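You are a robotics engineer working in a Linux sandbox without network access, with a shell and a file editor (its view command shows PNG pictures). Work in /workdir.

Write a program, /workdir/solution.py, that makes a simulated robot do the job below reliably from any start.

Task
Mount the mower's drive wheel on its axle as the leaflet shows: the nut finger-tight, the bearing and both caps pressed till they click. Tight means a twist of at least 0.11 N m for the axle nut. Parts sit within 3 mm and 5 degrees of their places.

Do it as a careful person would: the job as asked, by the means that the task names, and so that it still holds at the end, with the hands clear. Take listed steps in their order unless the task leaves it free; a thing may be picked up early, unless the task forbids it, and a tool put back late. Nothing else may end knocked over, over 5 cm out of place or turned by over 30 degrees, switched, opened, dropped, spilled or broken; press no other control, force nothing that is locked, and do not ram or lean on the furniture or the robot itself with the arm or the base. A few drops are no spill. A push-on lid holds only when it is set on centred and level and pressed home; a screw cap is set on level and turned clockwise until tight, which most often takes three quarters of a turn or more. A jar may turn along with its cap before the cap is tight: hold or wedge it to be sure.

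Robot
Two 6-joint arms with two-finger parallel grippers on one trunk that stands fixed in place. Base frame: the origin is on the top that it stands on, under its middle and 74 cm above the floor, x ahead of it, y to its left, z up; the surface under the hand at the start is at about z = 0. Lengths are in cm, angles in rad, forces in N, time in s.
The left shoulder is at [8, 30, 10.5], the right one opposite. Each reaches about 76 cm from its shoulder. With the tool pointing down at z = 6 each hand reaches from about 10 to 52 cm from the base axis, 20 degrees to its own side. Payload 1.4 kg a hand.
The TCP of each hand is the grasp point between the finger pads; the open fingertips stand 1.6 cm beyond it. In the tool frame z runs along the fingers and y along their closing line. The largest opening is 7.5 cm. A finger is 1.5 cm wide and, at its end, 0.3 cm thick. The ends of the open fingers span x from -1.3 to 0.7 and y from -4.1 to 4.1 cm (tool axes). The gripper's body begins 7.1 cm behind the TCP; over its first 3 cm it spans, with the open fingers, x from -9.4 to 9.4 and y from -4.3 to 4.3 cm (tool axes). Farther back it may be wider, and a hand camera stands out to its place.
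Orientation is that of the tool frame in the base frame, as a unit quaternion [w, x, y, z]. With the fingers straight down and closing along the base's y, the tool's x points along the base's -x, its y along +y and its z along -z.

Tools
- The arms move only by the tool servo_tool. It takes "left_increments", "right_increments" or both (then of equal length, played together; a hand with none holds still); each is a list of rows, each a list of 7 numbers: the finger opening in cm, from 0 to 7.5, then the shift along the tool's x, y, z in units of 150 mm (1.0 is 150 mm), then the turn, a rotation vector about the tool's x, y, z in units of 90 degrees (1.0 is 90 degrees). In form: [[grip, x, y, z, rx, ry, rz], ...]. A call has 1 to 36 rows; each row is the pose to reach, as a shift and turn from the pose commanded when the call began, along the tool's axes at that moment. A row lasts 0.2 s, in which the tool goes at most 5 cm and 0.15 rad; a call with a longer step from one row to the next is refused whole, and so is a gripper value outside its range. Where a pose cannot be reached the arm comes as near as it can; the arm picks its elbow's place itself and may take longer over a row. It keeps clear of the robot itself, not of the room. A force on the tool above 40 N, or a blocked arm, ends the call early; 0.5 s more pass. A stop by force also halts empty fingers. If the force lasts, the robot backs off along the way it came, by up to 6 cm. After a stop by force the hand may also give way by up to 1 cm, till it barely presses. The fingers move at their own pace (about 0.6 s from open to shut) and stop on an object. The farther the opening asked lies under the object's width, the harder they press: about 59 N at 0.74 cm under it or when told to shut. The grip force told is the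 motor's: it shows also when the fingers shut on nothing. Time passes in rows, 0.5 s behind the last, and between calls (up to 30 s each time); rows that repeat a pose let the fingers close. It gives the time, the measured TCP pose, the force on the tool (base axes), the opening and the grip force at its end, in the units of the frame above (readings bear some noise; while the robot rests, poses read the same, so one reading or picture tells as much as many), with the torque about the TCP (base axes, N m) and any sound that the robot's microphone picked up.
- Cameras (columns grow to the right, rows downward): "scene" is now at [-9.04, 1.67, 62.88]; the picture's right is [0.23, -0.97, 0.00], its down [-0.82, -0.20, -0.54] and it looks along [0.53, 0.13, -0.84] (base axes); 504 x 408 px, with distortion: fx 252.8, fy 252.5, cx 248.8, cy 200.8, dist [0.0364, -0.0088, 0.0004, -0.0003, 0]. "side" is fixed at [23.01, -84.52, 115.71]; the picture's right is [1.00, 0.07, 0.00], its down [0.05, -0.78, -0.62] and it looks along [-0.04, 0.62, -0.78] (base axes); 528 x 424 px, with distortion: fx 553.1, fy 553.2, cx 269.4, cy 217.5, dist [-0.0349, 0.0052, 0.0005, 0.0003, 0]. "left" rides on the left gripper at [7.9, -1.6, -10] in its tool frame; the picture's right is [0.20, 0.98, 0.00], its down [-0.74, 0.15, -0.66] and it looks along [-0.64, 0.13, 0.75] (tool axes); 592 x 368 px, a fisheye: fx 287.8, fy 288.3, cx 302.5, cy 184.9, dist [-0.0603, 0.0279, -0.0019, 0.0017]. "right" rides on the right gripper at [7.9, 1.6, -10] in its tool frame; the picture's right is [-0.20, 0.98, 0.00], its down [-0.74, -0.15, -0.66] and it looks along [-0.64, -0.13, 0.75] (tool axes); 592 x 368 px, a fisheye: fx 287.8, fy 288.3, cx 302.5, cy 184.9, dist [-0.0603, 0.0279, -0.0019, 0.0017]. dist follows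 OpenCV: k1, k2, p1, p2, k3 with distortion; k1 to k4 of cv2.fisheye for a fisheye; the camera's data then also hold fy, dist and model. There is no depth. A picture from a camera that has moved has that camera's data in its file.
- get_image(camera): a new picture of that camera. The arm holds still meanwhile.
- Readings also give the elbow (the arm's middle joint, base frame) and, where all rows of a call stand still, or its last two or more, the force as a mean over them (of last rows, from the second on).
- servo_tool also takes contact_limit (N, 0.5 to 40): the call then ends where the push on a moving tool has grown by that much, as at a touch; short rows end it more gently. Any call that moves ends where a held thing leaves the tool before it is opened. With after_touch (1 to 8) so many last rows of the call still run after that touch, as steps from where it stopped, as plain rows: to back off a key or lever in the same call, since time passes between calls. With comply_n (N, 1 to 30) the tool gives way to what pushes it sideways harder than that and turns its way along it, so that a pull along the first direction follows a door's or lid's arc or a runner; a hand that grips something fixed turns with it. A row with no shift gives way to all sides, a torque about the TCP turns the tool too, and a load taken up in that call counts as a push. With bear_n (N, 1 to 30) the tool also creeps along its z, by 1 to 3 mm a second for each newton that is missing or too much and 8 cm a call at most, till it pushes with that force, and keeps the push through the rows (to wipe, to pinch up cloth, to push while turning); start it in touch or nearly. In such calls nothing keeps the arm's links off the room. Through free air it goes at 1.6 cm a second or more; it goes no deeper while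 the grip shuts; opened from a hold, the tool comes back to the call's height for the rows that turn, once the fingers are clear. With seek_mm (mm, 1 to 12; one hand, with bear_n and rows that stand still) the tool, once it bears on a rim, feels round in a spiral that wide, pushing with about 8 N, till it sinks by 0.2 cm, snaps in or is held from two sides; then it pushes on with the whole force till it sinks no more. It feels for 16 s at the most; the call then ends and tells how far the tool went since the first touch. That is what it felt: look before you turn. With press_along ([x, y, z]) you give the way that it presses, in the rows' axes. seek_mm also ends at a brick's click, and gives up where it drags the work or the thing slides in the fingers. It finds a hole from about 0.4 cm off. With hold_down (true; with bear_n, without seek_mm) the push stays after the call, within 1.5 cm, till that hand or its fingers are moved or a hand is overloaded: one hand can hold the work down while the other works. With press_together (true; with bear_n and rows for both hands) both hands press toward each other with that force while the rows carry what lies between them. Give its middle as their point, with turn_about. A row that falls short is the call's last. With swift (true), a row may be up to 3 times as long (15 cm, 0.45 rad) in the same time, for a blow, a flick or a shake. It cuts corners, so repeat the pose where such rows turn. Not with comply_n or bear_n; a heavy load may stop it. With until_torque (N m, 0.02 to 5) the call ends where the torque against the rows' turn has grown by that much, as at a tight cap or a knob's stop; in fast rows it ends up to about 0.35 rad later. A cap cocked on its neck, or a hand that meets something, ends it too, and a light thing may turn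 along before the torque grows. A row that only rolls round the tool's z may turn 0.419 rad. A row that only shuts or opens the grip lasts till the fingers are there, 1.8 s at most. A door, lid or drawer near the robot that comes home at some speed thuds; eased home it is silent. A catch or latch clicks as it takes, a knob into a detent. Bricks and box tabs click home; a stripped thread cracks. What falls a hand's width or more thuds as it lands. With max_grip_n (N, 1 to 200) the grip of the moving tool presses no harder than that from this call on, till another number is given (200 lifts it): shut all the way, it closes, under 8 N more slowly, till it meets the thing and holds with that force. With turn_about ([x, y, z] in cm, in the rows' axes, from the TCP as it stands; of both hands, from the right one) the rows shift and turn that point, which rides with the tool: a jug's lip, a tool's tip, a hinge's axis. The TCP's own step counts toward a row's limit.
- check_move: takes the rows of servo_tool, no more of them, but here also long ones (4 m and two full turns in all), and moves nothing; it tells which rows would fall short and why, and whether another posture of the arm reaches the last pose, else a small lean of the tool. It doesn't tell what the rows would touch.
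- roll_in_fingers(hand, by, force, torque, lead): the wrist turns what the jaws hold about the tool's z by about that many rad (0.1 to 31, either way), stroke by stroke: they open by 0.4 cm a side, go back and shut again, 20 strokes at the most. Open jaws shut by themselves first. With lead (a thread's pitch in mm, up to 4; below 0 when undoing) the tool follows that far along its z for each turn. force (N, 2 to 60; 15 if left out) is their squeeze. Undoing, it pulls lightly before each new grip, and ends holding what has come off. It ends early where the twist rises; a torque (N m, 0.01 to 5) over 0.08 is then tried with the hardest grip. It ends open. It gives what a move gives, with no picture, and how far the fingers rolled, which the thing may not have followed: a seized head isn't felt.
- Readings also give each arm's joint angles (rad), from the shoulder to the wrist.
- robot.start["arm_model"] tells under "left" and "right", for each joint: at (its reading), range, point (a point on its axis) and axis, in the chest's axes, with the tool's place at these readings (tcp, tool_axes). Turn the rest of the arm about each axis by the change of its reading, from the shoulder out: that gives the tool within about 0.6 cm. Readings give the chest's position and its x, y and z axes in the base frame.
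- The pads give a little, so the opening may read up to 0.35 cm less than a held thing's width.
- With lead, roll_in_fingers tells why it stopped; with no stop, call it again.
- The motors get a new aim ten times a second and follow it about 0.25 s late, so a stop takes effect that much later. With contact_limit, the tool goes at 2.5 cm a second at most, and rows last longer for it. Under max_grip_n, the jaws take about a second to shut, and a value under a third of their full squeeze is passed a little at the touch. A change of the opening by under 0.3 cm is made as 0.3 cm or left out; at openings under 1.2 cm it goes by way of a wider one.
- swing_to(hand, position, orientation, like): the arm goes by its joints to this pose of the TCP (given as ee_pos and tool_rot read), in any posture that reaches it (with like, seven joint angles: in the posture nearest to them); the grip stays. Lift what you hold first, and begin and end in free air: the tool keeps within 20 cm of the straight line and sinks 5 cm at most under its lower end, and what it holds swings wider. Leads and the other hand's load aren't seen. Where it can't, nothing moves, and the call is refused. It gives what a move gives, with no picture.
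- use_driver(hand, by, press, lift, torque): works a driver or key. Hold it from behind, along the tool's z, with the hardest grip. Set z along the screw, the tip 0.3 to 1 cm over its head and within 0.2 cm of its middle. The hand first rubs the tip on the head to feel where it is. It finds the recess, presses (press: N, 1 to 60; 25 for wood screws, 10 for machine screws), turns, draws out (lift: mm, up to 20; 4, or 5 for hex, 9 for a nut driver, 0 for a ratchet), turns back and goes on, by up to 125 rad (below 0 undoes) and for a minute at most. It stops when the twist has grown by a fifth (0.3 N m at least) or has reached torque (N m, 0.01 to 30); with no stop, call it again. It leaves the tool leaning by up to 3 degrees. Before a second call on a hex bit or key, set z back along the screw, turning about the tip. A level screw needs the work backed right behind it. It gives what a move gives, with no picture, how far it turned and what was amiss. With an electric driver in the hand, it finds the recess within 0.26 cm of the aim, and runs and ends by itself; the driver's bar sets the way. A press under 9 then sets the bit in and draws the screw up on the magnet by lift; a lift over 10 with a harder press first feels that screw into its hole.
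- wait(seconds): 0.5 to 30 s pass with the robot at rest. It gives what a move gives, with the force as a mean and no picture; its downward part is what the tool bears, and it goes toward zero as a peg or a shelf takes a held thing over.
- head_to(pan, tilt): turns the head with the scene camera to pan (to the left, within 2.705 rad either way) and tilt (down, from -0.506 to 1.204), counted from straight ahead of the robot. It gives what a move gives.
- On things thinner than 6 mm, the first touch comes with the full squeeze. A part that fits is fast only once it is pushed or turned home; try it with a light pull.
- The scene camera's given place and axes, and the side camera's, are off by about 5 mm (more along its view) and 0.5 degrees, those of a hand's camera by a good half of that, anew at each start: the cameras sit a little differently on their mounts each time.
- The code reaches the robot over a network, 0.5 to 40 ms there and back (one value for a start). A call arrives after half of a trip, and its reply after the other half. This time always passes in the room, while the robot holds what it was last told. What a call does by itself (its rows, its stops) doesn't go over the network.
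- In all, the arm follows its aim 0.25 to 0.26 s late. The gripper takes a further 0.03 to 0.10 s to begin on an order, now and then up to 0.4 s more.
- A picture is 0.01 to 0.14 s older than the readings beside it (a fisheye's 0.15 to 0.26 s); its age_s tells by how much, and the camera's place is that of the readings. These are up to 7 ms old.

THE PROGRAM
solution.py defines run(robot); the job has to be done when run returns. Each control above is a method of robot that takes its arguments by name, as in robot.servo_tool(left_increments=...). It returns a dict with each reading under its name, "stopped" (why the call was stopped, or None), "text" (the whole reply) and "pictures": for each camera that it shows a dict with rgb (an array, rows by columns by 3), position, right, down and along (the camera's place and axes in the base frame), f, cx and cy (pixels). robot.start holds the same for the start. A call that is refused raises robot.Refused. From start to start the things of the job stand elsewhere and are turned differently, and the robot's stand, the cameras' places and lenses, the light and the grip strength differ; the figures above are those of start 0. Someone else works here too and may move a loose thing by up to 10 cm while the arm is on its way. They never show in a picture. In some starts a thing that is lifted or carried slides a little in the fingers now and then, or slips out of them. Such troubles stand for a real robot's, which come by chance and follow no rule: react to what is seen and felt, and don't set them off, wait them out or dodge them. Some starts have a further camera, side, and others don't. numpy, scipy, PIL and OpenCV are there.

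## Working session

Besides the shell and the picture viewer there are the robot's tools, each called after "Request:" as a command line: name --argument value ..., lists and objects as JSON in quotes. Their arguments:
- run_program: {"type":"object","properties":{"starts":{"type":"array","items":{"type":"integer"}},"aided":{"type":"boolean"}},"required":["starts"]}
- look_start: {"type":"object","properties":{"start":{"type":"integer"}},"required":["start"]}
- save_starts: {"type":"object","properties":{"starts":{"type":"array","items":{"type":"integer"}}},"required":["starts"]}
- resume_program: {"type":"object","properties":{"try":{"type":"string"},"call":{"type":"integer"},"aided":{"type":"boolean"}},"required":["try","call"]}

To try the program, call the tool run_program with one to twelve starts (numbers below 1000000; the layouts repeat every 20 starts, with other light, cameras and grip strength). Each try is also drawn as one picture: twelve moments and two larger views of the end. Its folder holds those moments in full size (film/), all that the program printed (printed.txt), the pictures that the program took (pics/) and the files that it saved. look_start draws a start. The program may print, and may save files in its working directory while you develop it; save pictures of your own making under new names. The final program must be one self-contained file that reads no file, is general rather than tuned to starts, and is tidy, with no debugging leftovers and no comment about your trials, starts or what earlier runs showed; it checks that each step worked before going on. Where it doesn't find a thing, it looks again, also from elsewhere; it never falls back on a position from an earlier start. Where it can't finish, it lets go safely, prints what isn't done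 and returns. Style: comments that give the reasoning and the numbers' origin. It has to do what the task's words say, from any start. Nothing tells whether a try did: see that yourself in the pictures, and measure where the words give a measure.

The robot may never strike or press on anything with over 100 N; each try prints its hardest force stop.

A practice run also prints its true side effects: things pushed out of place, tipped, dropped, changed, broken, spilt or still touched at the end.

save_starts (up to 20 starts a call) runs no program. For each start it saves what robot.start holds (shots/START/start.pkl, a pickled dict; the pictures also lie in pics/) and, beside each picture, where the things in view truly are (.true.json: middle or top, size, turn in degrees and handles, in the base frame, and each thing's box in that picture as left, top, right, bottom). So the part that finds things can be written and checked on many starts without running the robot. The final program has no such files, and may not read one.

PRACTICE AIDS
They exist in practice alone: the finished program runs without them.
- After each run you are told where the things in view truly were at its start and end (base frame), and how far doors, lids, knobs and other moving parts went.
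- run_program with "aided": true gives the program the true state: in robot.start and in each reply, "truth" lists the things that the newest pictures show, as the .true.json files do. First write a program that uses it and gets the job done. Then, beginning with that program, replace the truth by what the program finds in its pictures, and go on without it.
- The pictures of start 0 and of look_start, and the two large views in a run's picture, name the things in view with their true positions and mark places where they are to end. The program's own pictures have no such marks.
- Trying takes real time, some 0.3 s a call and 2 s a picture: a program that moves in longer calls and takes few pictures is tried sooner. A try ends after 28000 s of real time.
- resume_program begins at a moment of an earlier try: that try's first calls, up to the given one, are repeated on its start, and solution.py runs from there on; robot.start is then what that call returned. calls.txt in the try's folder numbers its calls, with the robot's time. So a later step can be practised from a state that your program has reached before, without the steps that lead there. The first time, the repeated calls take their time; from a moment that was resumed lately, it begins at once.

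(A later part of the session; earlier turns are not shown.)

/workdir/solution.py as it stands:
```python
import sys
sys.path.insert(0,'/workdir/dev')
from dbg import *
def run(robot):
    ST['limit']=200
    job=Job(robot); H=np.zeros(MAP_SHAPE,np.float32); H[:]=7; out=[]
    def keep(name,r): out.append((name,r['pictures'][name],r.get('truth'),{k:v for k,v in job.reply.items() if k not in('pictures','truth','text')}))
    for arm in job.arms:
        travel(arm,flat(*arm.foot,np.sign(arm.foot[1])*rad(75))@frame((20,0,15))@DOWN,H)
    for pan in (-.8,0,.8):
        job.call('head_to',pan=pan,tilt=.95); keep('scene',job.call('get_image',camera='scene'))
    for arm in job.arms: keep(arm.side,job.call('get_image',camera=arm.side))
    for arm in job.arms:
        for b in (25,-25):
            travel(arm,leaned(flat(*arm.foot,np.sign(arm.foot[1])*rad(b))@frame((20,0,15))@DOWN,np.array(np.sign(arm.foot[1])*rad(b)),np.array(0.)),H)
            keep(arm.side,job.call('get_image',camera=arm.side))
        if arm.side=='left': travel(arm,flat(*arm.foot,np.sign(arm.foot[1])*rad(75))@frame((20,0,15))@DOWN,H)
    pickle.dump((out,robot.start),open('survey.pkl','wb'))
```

```bash
cd /workdir && for r in 013 014 016 019 022; do echo "=== $r"; cat runs/${r}_start3/solution.py | tail -n +4; done
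```

```text
=== 013
def run(robot):
    job=Job(robot); L,R=job.arms; job.main=L; job.busy=R
    job.base=Place(31.4,16.1,rad(1),spread=(.6,.6,rad(1)))
    for t in robot.start['truth']:
        for p in PARTS:
            if p.name==t['name']: job.places[p]=Place(*t['centre'][:2],rad(t['yaw']+{SHIELD:90,NUT:30}.get(p,0)))
    job.use(L)
    job.save('cal')
    fetch(job,SHIELD)
    seat=job.hover(SHIELD,AXLE_TOP); e=AXLE_TOP-SHIELD.seat
    job.lower(seat,e+np.array([.25,0,-.4,-.8]))
    job.lower(seat,[2.6,2.,1.4,0,-.4],False)
    job.let_go(L,8); job.mounted[SHIELD]=job.seat(SHIELD); peek(job,SHIELD)
    job.save('shield_on')
    fetch(job,GEAR)
    job.gseat=seat=job.hover(GEAR,SHAFT_TOP); e=SHAFT_TOP-GEAR.seat
    job.save('gear_hover')
    job.lower(seat,e+np.array([.25,0,-.4,-.8])); peek(job,GEAR)
    job.lower(seat,[.5,0,-.4,-.8],False); peek(job,GEAR)
    job.let_go(L,6); job.mounted[GEAR]=job.seat(GEAR); peek(job,GEAR)
    job.save('gear_on')
    fetch(job,PINION_CAP)
    job.gseat=seat=job.hover(PINION_CAP,SHAFT_TOP); e=SHAFT_TOP-PINION_CAP.seat
    job.save('cap_hover')
    job.lower(seat,e+np.array([.25,0,-.4,-.8])); peek(job,PINION_CAP)
    job.lower(seat,[-.8,-1.2,-1.6,-2,-2.5,-3,-3.5],False); peek(job,PINION_CAP)
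    job.lower(seat,[-1.5,-.3],False)
    job.let_go(L,6); job.mounted[PINION_CAP]=job.seat(PINION_CAP); peek(job,PINION_CAP)
    job.save('cap_on')
=== 014
def run(robot):
    job=load(robot,'/workdir/runs/013_start3/state_cap_on.pkl'); L,R=job.arms
    fetch(job,WHEEL); tr(job,WHEEL.name)
    job.save('wheel_held')
    job.gseat=seat=job.hover(WHEEL,AXLE_TOP); e=AXLE_TOP-WHEEL.seat; tr(job,WHEEL.name)
    job.save('wheel_hover')
    job.lower(seat,e+np.array([.25,0,-.4,-.8,-1.2,-1.6,-2,-2.4,-2.8])); peek(job,WHEEL)
    job.lower(seat,[2.2,1.7,1.2,.8,.4,0,-.4,-.8,-1.2],False); peek(job,WHEEL)
    job.let_go(L,4); peek(job,WHEEL)
    job.save('wheel_on')
=== 016
def run(robot):
    job=load(robot,'/workdir/runs/014_start3/state_wheel_on.pkl'); L,R=job.arms
    job.mounted[WHEEL]=job.seat(WHEEL)
    job.see_seat(L,L.look())
    fetch(job,BEARING); tr(job,BEARING.name)
    job.save('bearing_held')
    job.gseat=seat=job.hover(BEARING,AXLE_TOP); e=AXLE_TOP-BEARING.seat; tr(job,BEARING.name)
    job.save('bearing_hover')
    job.lower(seat,e+np.array([.25,0,-.4,-.8,-1.2])); peek(job,BEARING)
    job.lower(seat,[.7,.4,.1,-.2],False); peek(job,BEARING)
    job.let_go(L,3); peek(job,BEARING)
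    job.save('bearing_in')
    L.fingers(1.9)
    tool=seat@grasp_pose(BEARING,yaw_of(inv(seat)@L.pose@DOWN),0.)@frame((0,0,BEARING.tips-1.2))
    L.settle(raised(tool,2.2),.08); L.look()
    for h in (1.6,1.2,.8,.4,0,-.4,-.8,-1.2,-1.6,-2,-2.4,-2.8,-3.2):
        L.line(raised(tool,h),.4,rest=1)
        job.log('press',h,np.round(twist(inv(tool)@L.pose)*[1,1,1,57.3,57.3,57.3],2),L.read('force'),job.reply.get('heard'))
        if job.reply.get('heard'): break
    peek(job,BEARING)
    L.lift(3); peek(job,BEARING)
    job.save('bearing_on')
=== 019
def run(robot):
    job=load(robot,'/workdir/runs/017_start3/state_nut_hover.pkl'); L,R=job.arms
    seat=frame((-.1,.04,.45))@job.gseat; e=AXLE_TOP-NUT.seat
    seat=frame((0,0,-.15))@seat
    # turn the wrist back first
    L.line(raised(L.wanted,1.5),rest=1)
    job.log('j5',L.angles[5])
    turn=np.pi/2-L.angles[5]; seat=seat@flat(0,0,turn)
    L.line(raised(seat,e+2)@inv(L.hold),rest=1); job.log('j5',L.angles[5])
    job.lower(seat,e+np.array([1.6,1.2,.8,.5,.25,0,-.3,-.6,-.9])); peek(job,NUT)
    job.save('nut_set')
    z=.9
    def st(tag): job.log(tag,np.round(twist(inv(seat)@L.pose@L.hold)*[1,1,1,57.3,57.3,57.3],2),L.read('force'),L.read('torque'),L.read('opening'),'j5 lag',np.round((L.aim-L.angles)[5]*1e3),job.reply.get('heard'))
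    def arc_(a,b,z,**o):
        q,room=L.reach(raised(seat,z)@frame(turn=np.outer(np.linspace(a,b,13)[1:],-UP))@inv(L.hold))
        L.send(q+L.lag,rest=2,**o)
    for k in range(16):
        try: arc_(0,np.pi,z-.25,until_torque=.25)
        except Trouble as t:
            st('stopped'); peek(job,NUT); job.save('nut_stop'); return
        st('turned'); peek(job,NUT)
        z=ST['truth'][NUT.name]['centre'][2]-.6-7.3
        L.fingers(3.); 
        arc_(np.pi,0,z+.1); st('back')
        L.fingers(0,max_grip_n=25); st('shut')
=== 022
def run(robot):
    job=load(robot,'/workdir/runs/019_start3/state_nut_set.pkl'); L,R=job.arms
    ST['calls']=426; job.reply=robot.start
    seat=frame((-.1,.04,.3))@job.gseat@flat(0,0,np.pi/2+.0909)
    L.aim=L.reach(raised(seat,.1)@frame(turn=-.075*UP)@inv(L.hold))[0]+L.lag; L.grip=0
    L.line(L.pose,rest=1)
    job.let_go(L,3); job.mounted[NUT]=job.seat(NUT)
    job.see_seat(L,L.look())
    fetch(job,HUB_CAP); tr(job,HUB_CAP.name)
    job.save('hub_held')
    job.gseat=seat=job.hover(HUB_CAP,AXLE_TOP+.2); e=AXLE_TOP-HUB_CAP.seat; tr(job,HUB_CAP.name)
    job.save('hub_hover')
    job.lower(seat,[2.4,2,1.6,1.2,.9]); peek(job,HUB_CAP)
    for h in np.arange(.6,-3.5,-.4):
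        job.lower(seat,[h],False)
        if job.reply.get('heard'): break
        if h<.3: peek(job,HUB_CAP)
    peek(job,HUB_CAP)
    job.lower(seat,[0],False)
    job.let_go(L,4); peek(job,HUB_CAP)
    job.save('hub_on')
```

```bash
cd /workdir && grep -E "lower|TRUTH|saved|seat moved|load moved|heard|snap" runs/013_start3/log.txt | cut -c1-150 | head -90; grep -E "lower|TRUTH|saved|seat moved|load moved|snap" runs/014_start3/log.txt | cut -c1-150 | head -40
```

```text
[13 24s] == saved cal at call 13 real 20
[26 40s]   load moved [-0.01  0.    0.04  0.27 -0.15 -0.09] opening 2.45
[28 42s]   load moved [-0.   -0.    0.   -0.1  -0.05  0.09] opening 2.45
[33 51s]   load moved [ 0.    0.01 -0.01 -0.01  0.15 -0.62] opening 2.45
[33 51s]   seat moved [ 0.13 -0.   -0.03  0.04  0.03  0.04]
[35 52s]   load moved [-0.   -0.    0.01 -0.01 -0.07 -0.19] opening 2.45
[35 52s]   seat moved [ 0.08 -0.   -0.02  0.01  0.02  0.07]
[36 53s]   lower 6.49 at [ 0.06  0.03  6.57 -0.09 -0.17 -0.11] F [2.4, -1.2, 1.0]
[37 54s]   lower 6.24 at [ 0.   -0.01  6.37 -0.09 -0.17 -0.11] F [1.9, -1.3, 0.7]
[38 55s]   lower 5.84 at [-0.   -0.01  6.05 -0.09 -0.17  0.05] F [1.7, -0.7, -0.1]
[39 56s]   lower 5.44 at [-0.01  0.07  5.61  0.01 -0.11  0.06] F [1.5, -1.2, 0.2]
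[40 59s]   lower 2.60 at [ 0.15 -0.    3.   -0.38 -0.95  0.07] F [-1.0, 0.4, 0.8]
[41 60s]   lower 2.00 at [ 0.18  0.01  2.42 -0.35 -0.79  0.09] F [-0.1, 0.9, 0.8]
[42 62s]   lower 1.40 at [ 0.14 -0.03  1.92 -0.38 -0.94  0.07] F [0.1, 0.4, 1.8]
[43 64s]   lower 0.00 at [ 0.21 -0.    0.55 -0.37 -0.95  0.23] F [-1.2, -0.4, 1.1]
[44 64s]   lower -0.40 at [ 0.2  -0.01  0.07 -0.37 -0.94  0.23] F [-0.8, -0.3, 1.4]
[47 69s] TRUTH dust shield [31.5, 16.0, 3.1] -89.0 0 [2.3, 3.9]
[47 69s] == saved shield_on at call 47 real 60
[61 86s]   load moved [-0.07 -0.06  0.01  0.87 -0.08 -0.19] opening 2.42
[63 88s]   load moved [-0.    0.03  0.02 -0.21 -0.08  0.54] opening 2.42
[68 95s]   load moved [ 0.    0.03  0.03  0.05 -0.01 -0.23] opening 2.42
[68 95s]   seat moved [0.24 0.03 0.   0.21 0.01 0.21]
[73 99s]   load moved [-0.01  0.02  0.01  0.11  0.12 -0.19] opening 2.42
[73 99s]   seat moved [ 0.26  0.03 -0.01  0.28  0.03  0.28]
[73 99s] == saved gear_hover at call 73 real 87
[74 100s]   lower 2.16 at [ 0.09 -0.16  2.38 -0.41 -0.12  0.  ] F [-1.1, -0.4, 0.9]
[75 101s]   lower 1.91 at [ 0.07 -0.19  2.23 -0.52 -0.13  0.  ] F [1.4, -1.2, 0.1]
[76 102s]   lower 1.51 at [-0.    0.03  1.81 -0.17 -0.08  0.12] F [1.2, -0.4, 3.0]
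[77 103s]   lower 1.11 at [-0.08 -0.02  1.52 -0.41  0.02  0.22] F [0.4, 0.5, 1.4]
[78 103s] TRUTH pinion gear [36.5, 16.0, 4.7] 76.0 1 [4.0, 5.5]
[79 105s]   lower 0.50 at [-0.06 -0.03  0.91 -0.29  0.03  0.24] F [-0.3, 0.1, 1.2]
[80 106s]   lower 0.00 at [-0.01 -0.03  0.36 -0.4   0.03  0.35] F [-0.9, 0.2, 1.4]
[81 107s]   lower -0.40 at [-0.05 -0.04  0.05 -0.4   0.03  0.35] F [0.4, -0.8, 3.4]
[82 108s]   lower -0.80 at [-0.06 -0.04  0.03 -0.39  0.03  0.35] F [1.6, -1.1, 4.1]
[83 108s] TRUTH pinion gear [36.5, 16.0, 3.3] 76.0 1 [2.5, 4.0]
[86 112s] TRUTH pinion gear [36.5, 16.0, 3.3] 76.0 0 [2.6, 4.0]
[86 112s] == saved gear_on at call 86 real 102
[110 151s]   load moved [ 0.06 -0.05  0.01 -0.19 -0.04  0.  ] opening 1.71
[112 153s]   load moved [ 0.01  0.03  0.   -0.2  -0.18 -0.  ] opening 1.71
[133 188s]   load moved [-0.03 -0.02  0.01 -0.    0.05  0.  ] opening 1.78
[135 190s]   load moved [-0.01 -0.03  0.    0.02 -0.03  0.  ] opening 1.78
[143 200s]   load moved [-0.   -0.01 -0.02 -0.06 -0.13 -0.  ] opening 1.78
[143 200s]   seat moved [ 0.22 -0.04 -0.01  0.26  0.02  0.15]
[147 202s]   load moved [-0.01  0.   -0.02 -0.02 -0.11  0.  ] opening 1.78
[147 202s]   seat moved [ 0.17 -0.09 -0.02  0.29  0.07 -0.02]
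[147 202s] == saved cap_hover at call 147 real 175
[148 203s]   lower 0.74 at [-0.06 -0.11  0.58 -0.13  0.01  0.08] F [-0.4, 0.5, 2.5]
[149 204s]   lower 0.49 at [-0.08 -0.04  0.41  0.02  0.07  0.07] F [0.5, 0.4, 1.5]
[150 206s]   lower 0.09 at [-0.04  0.01  0.24  0.01  0.07  0.07] F [0.6, 0.6, 1.8]
[151 206s]   lower -0.31 at [-0.05  0.03  0.1   0.01  0.06  0.07] F [1.0, 1.4, 4.6]
[152 206s] TRUTH pinion cap [36.5, 16.0, 4.6] -165.0 0 [4.1, 5.1]
[153 208s]   lower -0.80 at [-0.09  0.05  0.09  0.11  0.27  0.06] F [3.6, -2.2, 8.0]
[154 209s]   lower -1.20 at [-0.08  0.07  0.06  0.35  0.54  0.05] F [4.7, -1.9, 11.1]
[155 209s]    call servo_tool {} stopped: None {'heard': 'snap'}
[155 210s]   lower -1.60 at [-0.08  0.02 -0.05  0.45  0.76  0.03] F [2.4, -1.5, 11.6]
[156 211s]   lower -2.00 at [-0.09  0.05 -0.06  0.69  1.03  0.02] F [3.1, -0.3, 15.2]
[157 212s]   lower -2.50 at [-0.08  0.06 -0.07  0.74  1.14  0.02] F [2.8, -0.8, 15.9]
[158 214s]   lower -3.00 at [-0.08  0.08 -0.12  1.04  1.51  0.12] F [0.9, -0.4, 19.1]
[159 215s]   lower -3.50 at [-0.08  0.1  -0.15  1.28  1.79 -0.03] F [0.4, 0.6, 20.5]
[160 215s] TRUTH pinion cap [36.5, 16.0, 4.5] -162.0 1 [4.0, 5.0]
[161 217s]   lower -1.50 at [-0.16  0.03 -0.02  1.09  1.62  0.12] F [-3.9, 2.3, 9.1]
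[162 219s]   lower -0.30 at [-0.13  0.05  0.01  0.73  1.14 -0.09] F [-5.5, 3.9, 1.5]
[165 223s] TRUTH pinion cap [36.5, 16.0, 4.5] -160.0 0 [4.0, 5.0]
[165 223s] == saved cap_on at call 165 real 197
[175 234s]   load moved [-0.08 -0.04 -0.1   0.2  -0.4  -2.72] opening 4.72
[177 236s]   load moved [-0.05 -0.14 -0.13 -0.29  0.25  2.97] opening 4.03
[177 236s] TRUTH drive wheel [36.8, 36.6, 3.8] 100.0 2 [1.3, 6.3]
[177 236s] == saved wheel_held at call 177 real 174
[182 243s]   load moved [-0.01 -0.04 -0.04  0.01 -0.01  1.98] opening 4.03
[182 243s]   seat moved [ 0.  0.  0.  0.  0. -0.]
[185 245s]   load moved [-0.01 -0.02 -0.02 -0.06 -0.01  1.57] opening 4.03
[185 245s]   seat moved [ 0.  0.  0.  0.  0. -0.]
[185 245s] TRUTH drive wheel [31.5, 16.0, 11.2] 68.0 0 [8.9, 13.5]
[185 245s] == saved wheel_hover at call 185 real 185
[186 246s]   lower 5.87 at [-0.01 -0.13  5.93  0.02 -0.35  0.25] F [1.4, -0.7, -3.4]
[187 247s]   lower 5.62 at [ 0.06 -0.07  5.66  0.24 -0.41  0.14] F [1.4, -0.9, -3.1]
[188 249s]   lower 5.22 at [ 0.11 -0.02  5.17  0.44 -0.58  0.15] F [2.5, -0.9, -3.0]
[189 250s]   lower 4.82 at [-0.   -0.05  4.73  0.35 -0.46 -0.08] F [2.3, -1.4, -3.6]
[190 252s]   lower 4.42 at [ 0.03  0.02  4.29  0.43 -0.59 -0.07] F [2.7, 0.0, -3.3]
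[191 253s]   lower 4.02 at [-0.03 -0.01  3.99  0.35 -0.46 -0.08] F [2.7, -0.7, -2.9]
[192 255s]   lower 3.62 at [ 0.02  0.03  3.53  0.44 -0.59 -0.07] F [3.3, -2.1, -2.9]
[193 256s]   lower 3.22 at [-0.03 -0.07  3.18  0.24 -0.43 -0.08] F [2.0, -0.8, -3.4]
[194 258s]   lower 2.82 at [-0.08 -0.05  2.82  0.13 -0.41 -0.19] F [2.4, -0.6, -3.1]
[195 258s] TRUTH drive wheel [31.4, 16.0, 8.0] 66.0 0 [5.7, 10.3]
[196 259s]   lower 2.20 at [-0.05 -0.09  2.16  0.02 -0.38 -0.08] F [3.7, -1.3, -3.5]
[197 261s]   lower 1.70 at [-0.1  -0.13  1.64 -0.09 -0.35 -0.08] F [2.9, -2.1, -2.6]
[198 262s]   lower 1.20 at [-0.14 -0.11  1.16 -0.18 -0.22 -0.2 ] F [3.9, -0.6, -3.4]
[199 263s]   lower 0.80 at [-0.12 -0.11  0.73 -0.3  -0.19 -0.23] F [2.7, -1.4, -2.8]
[200 265s]   lower 0.40 at [-0.11 -0.17  0.51 -0.4  -0.16 -0.09] F [3.0, -1.5, -2.7]
[201 266s]   lower 0.00 at [-0.11 -0.17  0.13 -0.49 -0.02 -0.1 ] F [3.6, -0.8, -2.9]
[202 266s]   lower -0.40 at [-0.12 -0.17 -0.17 -0.61 -0.   -0.24] F [2.2, -0.5, -1.7]
[203 267s]   lower -0.80 at [-0.14 -0.17 -0.32 -0.61 -0.   -0.24] F [2.8, -1.3, -0.7]
[204 268s]   lower -1.20 at [-0.16 -0.17 -0.34 -0.6  -0.   -0.24] F [3.9, -1.0, 5.3]
[205 268s] TRUTH drive wheel [31.5, 16.0, 4.9] 66.0 1 [2.6, 7.2]
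[208 272s] TRUTH drive wheel [31.5, 16.0, 4.9] 66.0 0 [2.7, 7.1]
[208 272s] == saved wheel_on at call 208 real 215
```

```bash
cd /workdir && for r in 020 021; do echo "=== $r"; cat runs/${r}_start3/solution.py | tail -n +4; done; grep -vE "TRUTH|call servo" runs/020_start3/log.txt | cut -c1-170 | sed -n '1,8p;44,62p'; echo; grep -vE "TRUTH" runs/021_start3/log.txt | cut -c1-190 | head -30; grep -E "press" runs/016_start3/log.txt | cut -c1-150
```

```text
=== 020
def run(robot):
    job=load(robot,'/workdir/runs/019_start3/state_nut_set.pkl'); L,R=job.arms
    seat=frame((-.1,.04,.3))@job.gseat@flat(0,0,np.pi/2+.0909)
    z=1.
    def st(tag): job.log(tag,np.round(twist(inv(seat)@L.pose@L.hold)*[1,1,1,57.3,57.3,57.3],2),L.read('force'),L.read('torque'),L.read('opening'),'j5 lag',np.round((L.aim-L.angles)[5]*1e3),job.reply.get('heard'))
    def arc_(a,b,z,**o):
        q,room=L.reach(raised(seat,z)@frame(turn=np.outer(np.linspace(a,b,13),-UP))@inv(L.hold))
        L.follow(q,rest=2,**o)
    S=2*np.pi/3
    for k in range(26):
        try: arc_(0,S,z-.3,until_torque=.25)
        except Trouble as t:
            st('stopped'); peek(job,NUT); job.save('nut_stop'); return
        st('turned')
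        if k%3==2:
            peek(job,NUT)
            z=ST['truth'][NUT.name]['centre'][2]-.6-7.3
        L.fingers(3.); 
        arc_(S,0,z); st('back')
        L.fingers(0,max_grip_n=25); st('shut')
=== 021
def run(robot):
    job=load(robot,'/workdir/runs/019_start3/state_nut_set.pkl'); L,R=job.arms
    ST['calls']=419; job.reply=robot.start
    seat=frame((-.1,.04,.3))@job.gseat@flat(0,0,np.pi/2+.0909)
    z=.1
    L.aim=L.reach(raised(seat,z)@inv(L.hold))[0]+L.lag; L.grip=3.
    def st(tag): job.log(tag,np.round(twist(inv(seat)@L.pose@L.hold)*[1,1,1,57.3,57.3,57.3],2),L.read('force'),L.read('torque'),L.read('opening'),L.read('gripper_force'),'j5 lag',np.round((L.aim-L.angles)[5]*1e3),job.reply.get('heard'))
    L.fingers(0,max_grip_n=200); st('shut')
    for a in np.arange(1,22)*.015:
        try: L.follow([L.reach(raised(seat,z)@frame(turn=-a*UP)@inv(L.hold))[0]],rest=2)
        except Trouble as t:
            st('stopped'); break
        st(f'{a:.3f}')
        if round(a/.015)%4==0: peek(job,NUT)
        if job.reply.get('heard'): break
    peek(job,NUT)
[343 468s] turned [  -0.03   -0.01    0.96   -0.63    0.11 -119.28] [2.6, -0.3, 2.8] [-0.13, 0.02, 0.06] 1.61 j5 lag -9.0 None
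[345 475s] back [ 0.13  0.12  0.97  0.4  -0.13 -0.39] [0.8, -0.7, 0.0] [-0.01, -0.02, 0.0] 3.01 j5 lag 9.0 None
[346 476s] shut [-0.02 -0.04  0.99 -0.11  0.13 -0.05] [0.2, -0.6, -0.4] [-0.02, -0.03, 0.03] 1.65 j5 lag 2.0 None
[347 481s] turned [  -0.02   -0.02    0.92   -0.51    0.17 -119.33] [3.2, -1.2, 1.9] [-0.04, 0.08, 0.1] 1.65 j5 lag -8.0 None
[349 488s] back [ 0.12  0.15  0.89  0.55 -0.19 -0.54] [2.3, -0.9, 1.7] [0.0, 0.02, -0.04] 2.94 j5 lag 12.0 None
[350 489s] shut [ 0.01 -0.07  0.9  -0.01  0.18 -0.15] [0.6, -1.6, -0.1] [0.04, 0.07, -0.01] 1.65 j5 lag 6.0 None
[351 494s] turned [  -0.02   -0.03    0.85   -0.38    0.54 -119.18] [1.8, -0.2, 1.6] [-0.12, -0.06, 0.02] 1.65 j5 lag -8.0 None
[354 501s] back [ 0.12  0.27  0.68  0.4  -0.14 -0.39] [3.3, -1.2, 0.4] [0.01, 0.04, -0.02] 2.94 j5 lag 7.0 None
[406 656s] back [ 0.1   0.11  0.21  0.3  -0.19 -0.39] [2.0, -0.9, 0.1] [-0.06, 0.0, 0.0] 2.94 j5 lag 8.0 None
[407 657s] shut [-0.09 -0.07  0.24 -0.1   0.13 -0.15] [3.0, -1.1, 1.5] [-0.05, 0.0, -0.08] 1.65 j5 lag 2.0 None
[408 662s] turned [  -0.04   -0.01    0.2    -0.25    0.29 -119.33] [2.6, -1.4, 3.4] [-0.08, -0.06, 0.09] 1.65 j5 lag -8.0 None
[410 668s] back [ 0.07  0.24  0.2   0.51 -0.09 -0.65] [1.9, -1.5, -0.5] [-0.02, 0.04, 0.0] 2.94 j5 lag 12.0 None
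[411 670s] shut [-0.03 -0.05  0.21 -0.1   0.13 -0.15] [0.3, -0.6, 0.2] [0.03, 0.0, -0.02] 1.65 j5 lag 3.0 None
[412 675s] turned [  -0.01    0.02    0.15   -0.25    0.29 -119.33] [1.5, -1.0, 0.3] [-0.04, 0.03, 0.08] 1.65 j5 lag -8.0 None
[414 682s] back [ 0.09  0.11  0.08  0.4  -0.14 -0.39] [3.2, -1.4, 0.7] [0.0, 0.04, -0.02] 2.94 j5 lag 8.0 None
[415 683s] shut [-0.02 -0.03  0.16 -0.1   0.13 -0.15] [-0.7, 0.7, 0.3] [-0.04, -0.03, -0.02] 1.65 j5 lag 3.0 None
[416 689s] turned [  -0.03   -0.      0.11   -0.37    0.26 -118.35] [1.9, -0.3, 1.2] [0.02, 0.03, 0.25] 1.65 j5 lag -23.0 None
[419 696s] back [-0.02  0.2   0.    0.41 -0.14 -0.29] [4.2, -1.9, 0.6] [-0.02, 0.03, -0.08] 2.94 j5 lag 2.0 None
[420 698s] shut [-0.15  0.02  0.16 -0.15  0.23  0.1 ] [-1.1, -0.9, -0.4] [0.03, -0.02, 0.03] 1.68 j5 lag -5.0 None
[421 704s] stopped [  -1.55   -1.14    0.12   -5.7     0.14 -114.44] [0.0, 0.0, -0.1] [-0.04, -0.04, -0.02] 0.0 j5 lag 0.0 None
[422 704s] == saved nut_stop at call 422 real 209

[420 696s]    call servo_tool {'max_grip_n': 200} stopped: None {}
[420 697s] shut [-0.15 -0.02  0.11 -0.04  0.03  0.52] [2.1, -0.5, 0.7] [0.03, -0.06, 0.09] 1.65 60.0 j5 lag -13.0 None
[421 698s] 0.015 [-0.14 -0.03  0.11 -0.09  0.13  0.52] [1.1, -1.7, 1.0] [0.23, 0.05, 0.2] 1.65 59.7 j5 lag -27.0 None
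[422 699s] 0.030 [-0.12  0.    0.11  0.06  0.08  0.11] [-1.4, -1.3, 0.1] [0.13, 0.06, 0.18] 1.61 59.8 j5 lag -34.0 None
[423 700s] 0.045 [-0.13  0.    0.12 -0.06  0.27 -0.98] [-1.6, -2.6, 1.5] [0.26, 0.06, 0.21] 1.61 60.2 j5 lag -29.0 None
[424 702s] 0.060 [-0.11 -0.    0.12 -0.01  0.16 -1.65] [-4.1, -0.4, 0.2] [0.09, 0.02, 0.26] 1.61 60.6 j5 lag -32.0 None
[426 703s] 0.075 [-0.11 -0.    0.12  0.09  0.21 -1.74] [-3.9, -0.8, -0.1] [0.09, -0.01, 0.39] 1.61 60.3 j5 lag -45.0 None
[427 704s] 0.090 [-0.14  0.01  0.11  0.14  0.11 -1.9 ] [-3.1, -0.4, 0.1] [0.06, -0.02, 0.47] 1.61 59.7 j5 lag -59.0 None
[428 705s] 0.105 [-0.19  0.03  0.11 -0.01  0.16 -2.16] [-1.9, -1.9, 0.5] [0.26, 0.16, 0.53] 1.61 60.2 j5 lag -71.0 None
[429 706s] 0.120 [-0.15  0.03  0.11  0.09  0.2  -2.57] [-3.5, -2.3, -0.6] [0.27, 0.1, 0.61] 1.65 59.6 j5 lag -76.0 None
[431 707s] 0.135 [-0.19  0.04  0.1   0.44  0.24 -3.33] [-1.4, -0.8, -0.1] [-0.12, -0.15, 0.72] 1.65 60.2 j5 lag -77.0 None
[432 708s] 0.150 [-0.17  0.03  0.1   0.38  0.34 -3.75] [-3.1, -0.7, 0.1] [0.23, -0.01, 0.71] 1.65 60.1 j5 lag -83.0 None
[433 709s] 0.165 [-0.18  0.04  0.1   0.22  0.39 -4.52] [-2.7, -2.5, 0.3] [0.21, 0.11, 0.74] 1.65 60.1 j5 lag -85.0 None
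[434 710s] 0.180 [-0.19  0.04  0.1   0.06  0.43 -5.19] [-2.6, -1.0, 0.0] [0.01, 0.05, 0.81] 1.65 59.8 j5 lag -89.0 None
[436 712s] 0.195 [-0.21  0.04  0.1   0.46  0.62 -6.31] [-1.0, -1.5, 0.3] [0.01, 0.0, 0.78] 1.68 60.3 j5 lag -81.0 None
[437 713s] 0.210 [-0.18  0.04  0.1   0.56  0.66 -7.08] [-3.4, -1.6, -0.1] [0.16, 0.15, 0.73] 1.68 59.9 j5 lag -81.0 None
[438 714s] 0.225 [-0.19  0.07  0.11  0.6   0.55 -7.85] [-3.6, -0.1, -0.3] [0.08, 0.06, 0.72] 1.71 60.4 j5 lag -84.0 None
[439 715s] 0.240 [-0.19  0.06  0.11  0.54  0.64 -9.03] [-2.8, -0.4, 0.0] [0.11, 0.07, 0.68] 1.71 59.8 j5 lag -78.0 None
[441 716s] 0.255 [-0.19  0.06  0.11  0.48  0.74 -9.91] [-2.4, -1.5, 0.1] [0.23, 0.15, 0.7] 1.71 59.8 j5 lag -77.0 None
[442 717s] 0.270 [ -0.14   0.05   0.12   0.53   0.62 -10.67] [-3.0, -1.4, -0.6] [0.15, 0.15, 0.65] 1.71 60.2 j5 lag -77.0 None
[443 718s] 0.285 [ -0.15   0.04   0.12   0.47   0.72 -11.7 ] [-3.7, -0.5, -0.5] [0.16, 0.16, 0.64] 1.75 60.2 j5 lag -74.0 None
[444 719s] 0.300 [ -0.13   0.03   0.12   0.51   0.6  -12.72] [-2.6, 0.8, -0.4] [-0.02, 0.12, 0.57] 1.75 60.4 j5 lag -71.0 None
[446 720s] 0.315 [ -0.12   0.02   0.12   0.6    0.64 -13.95] [-1.9, 0.8, 0.5] [-0.08, 0.09, 0.58] 1.75 59.9 j5 lag -64.0 None
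[271 362s] press 1.6 [ 0.01 -0.02 -1.59 -0.08 -0.04  0.09] [0.8, -0.2, 1.7] None
[272 362s] press 1.2 [-0.05 -0.03 -1.31  0.01 -0.18  0.1 ] [0.1, 0.2, 1.1] None
[273 363s] press 0.8 [-0.05  0.01 -0.88 -0.1  -0.15 -0.01] [0.9, 0.1, 1.6] None
[274 364s] press 0.4 [-0.08  0.   -0.55 -0.02 -0.29 -0.01] [-0.2, 0.1, 1.2] None
[275 365s] press 0 [-0.06  0.03 -0.26 -0.02 -0.29 -0.01] [0.3, -0.3, 0.7] None
[276 366s] press -0.4 [-0.06  0.02 -0.21 -0.07 -0.52 -0.01] [3.2, -1.4, 6.8] None
[277 367s] press -0.8 [-0.06 -0.02 -0.19 -0.1  -0.63 -0.  ] [3.0, -2.0, 9.3] None
[278 368s] press -1.2 [-0.04 -0.04 -0.18 -0.04 -0.88  0.  ] [3.1, -1.7, 11.3] None
[279 369s] press -1.6 [-0.07 -0.06 -0.18 -0.17 -0.96  0.11] [3.3, -1.3, 13.7] None
[280 370s] press -2 [-0.05 -0.05 -0.07 -0.01 -1.24  0.12] [2.8, -2.6, 16.0] snap
```

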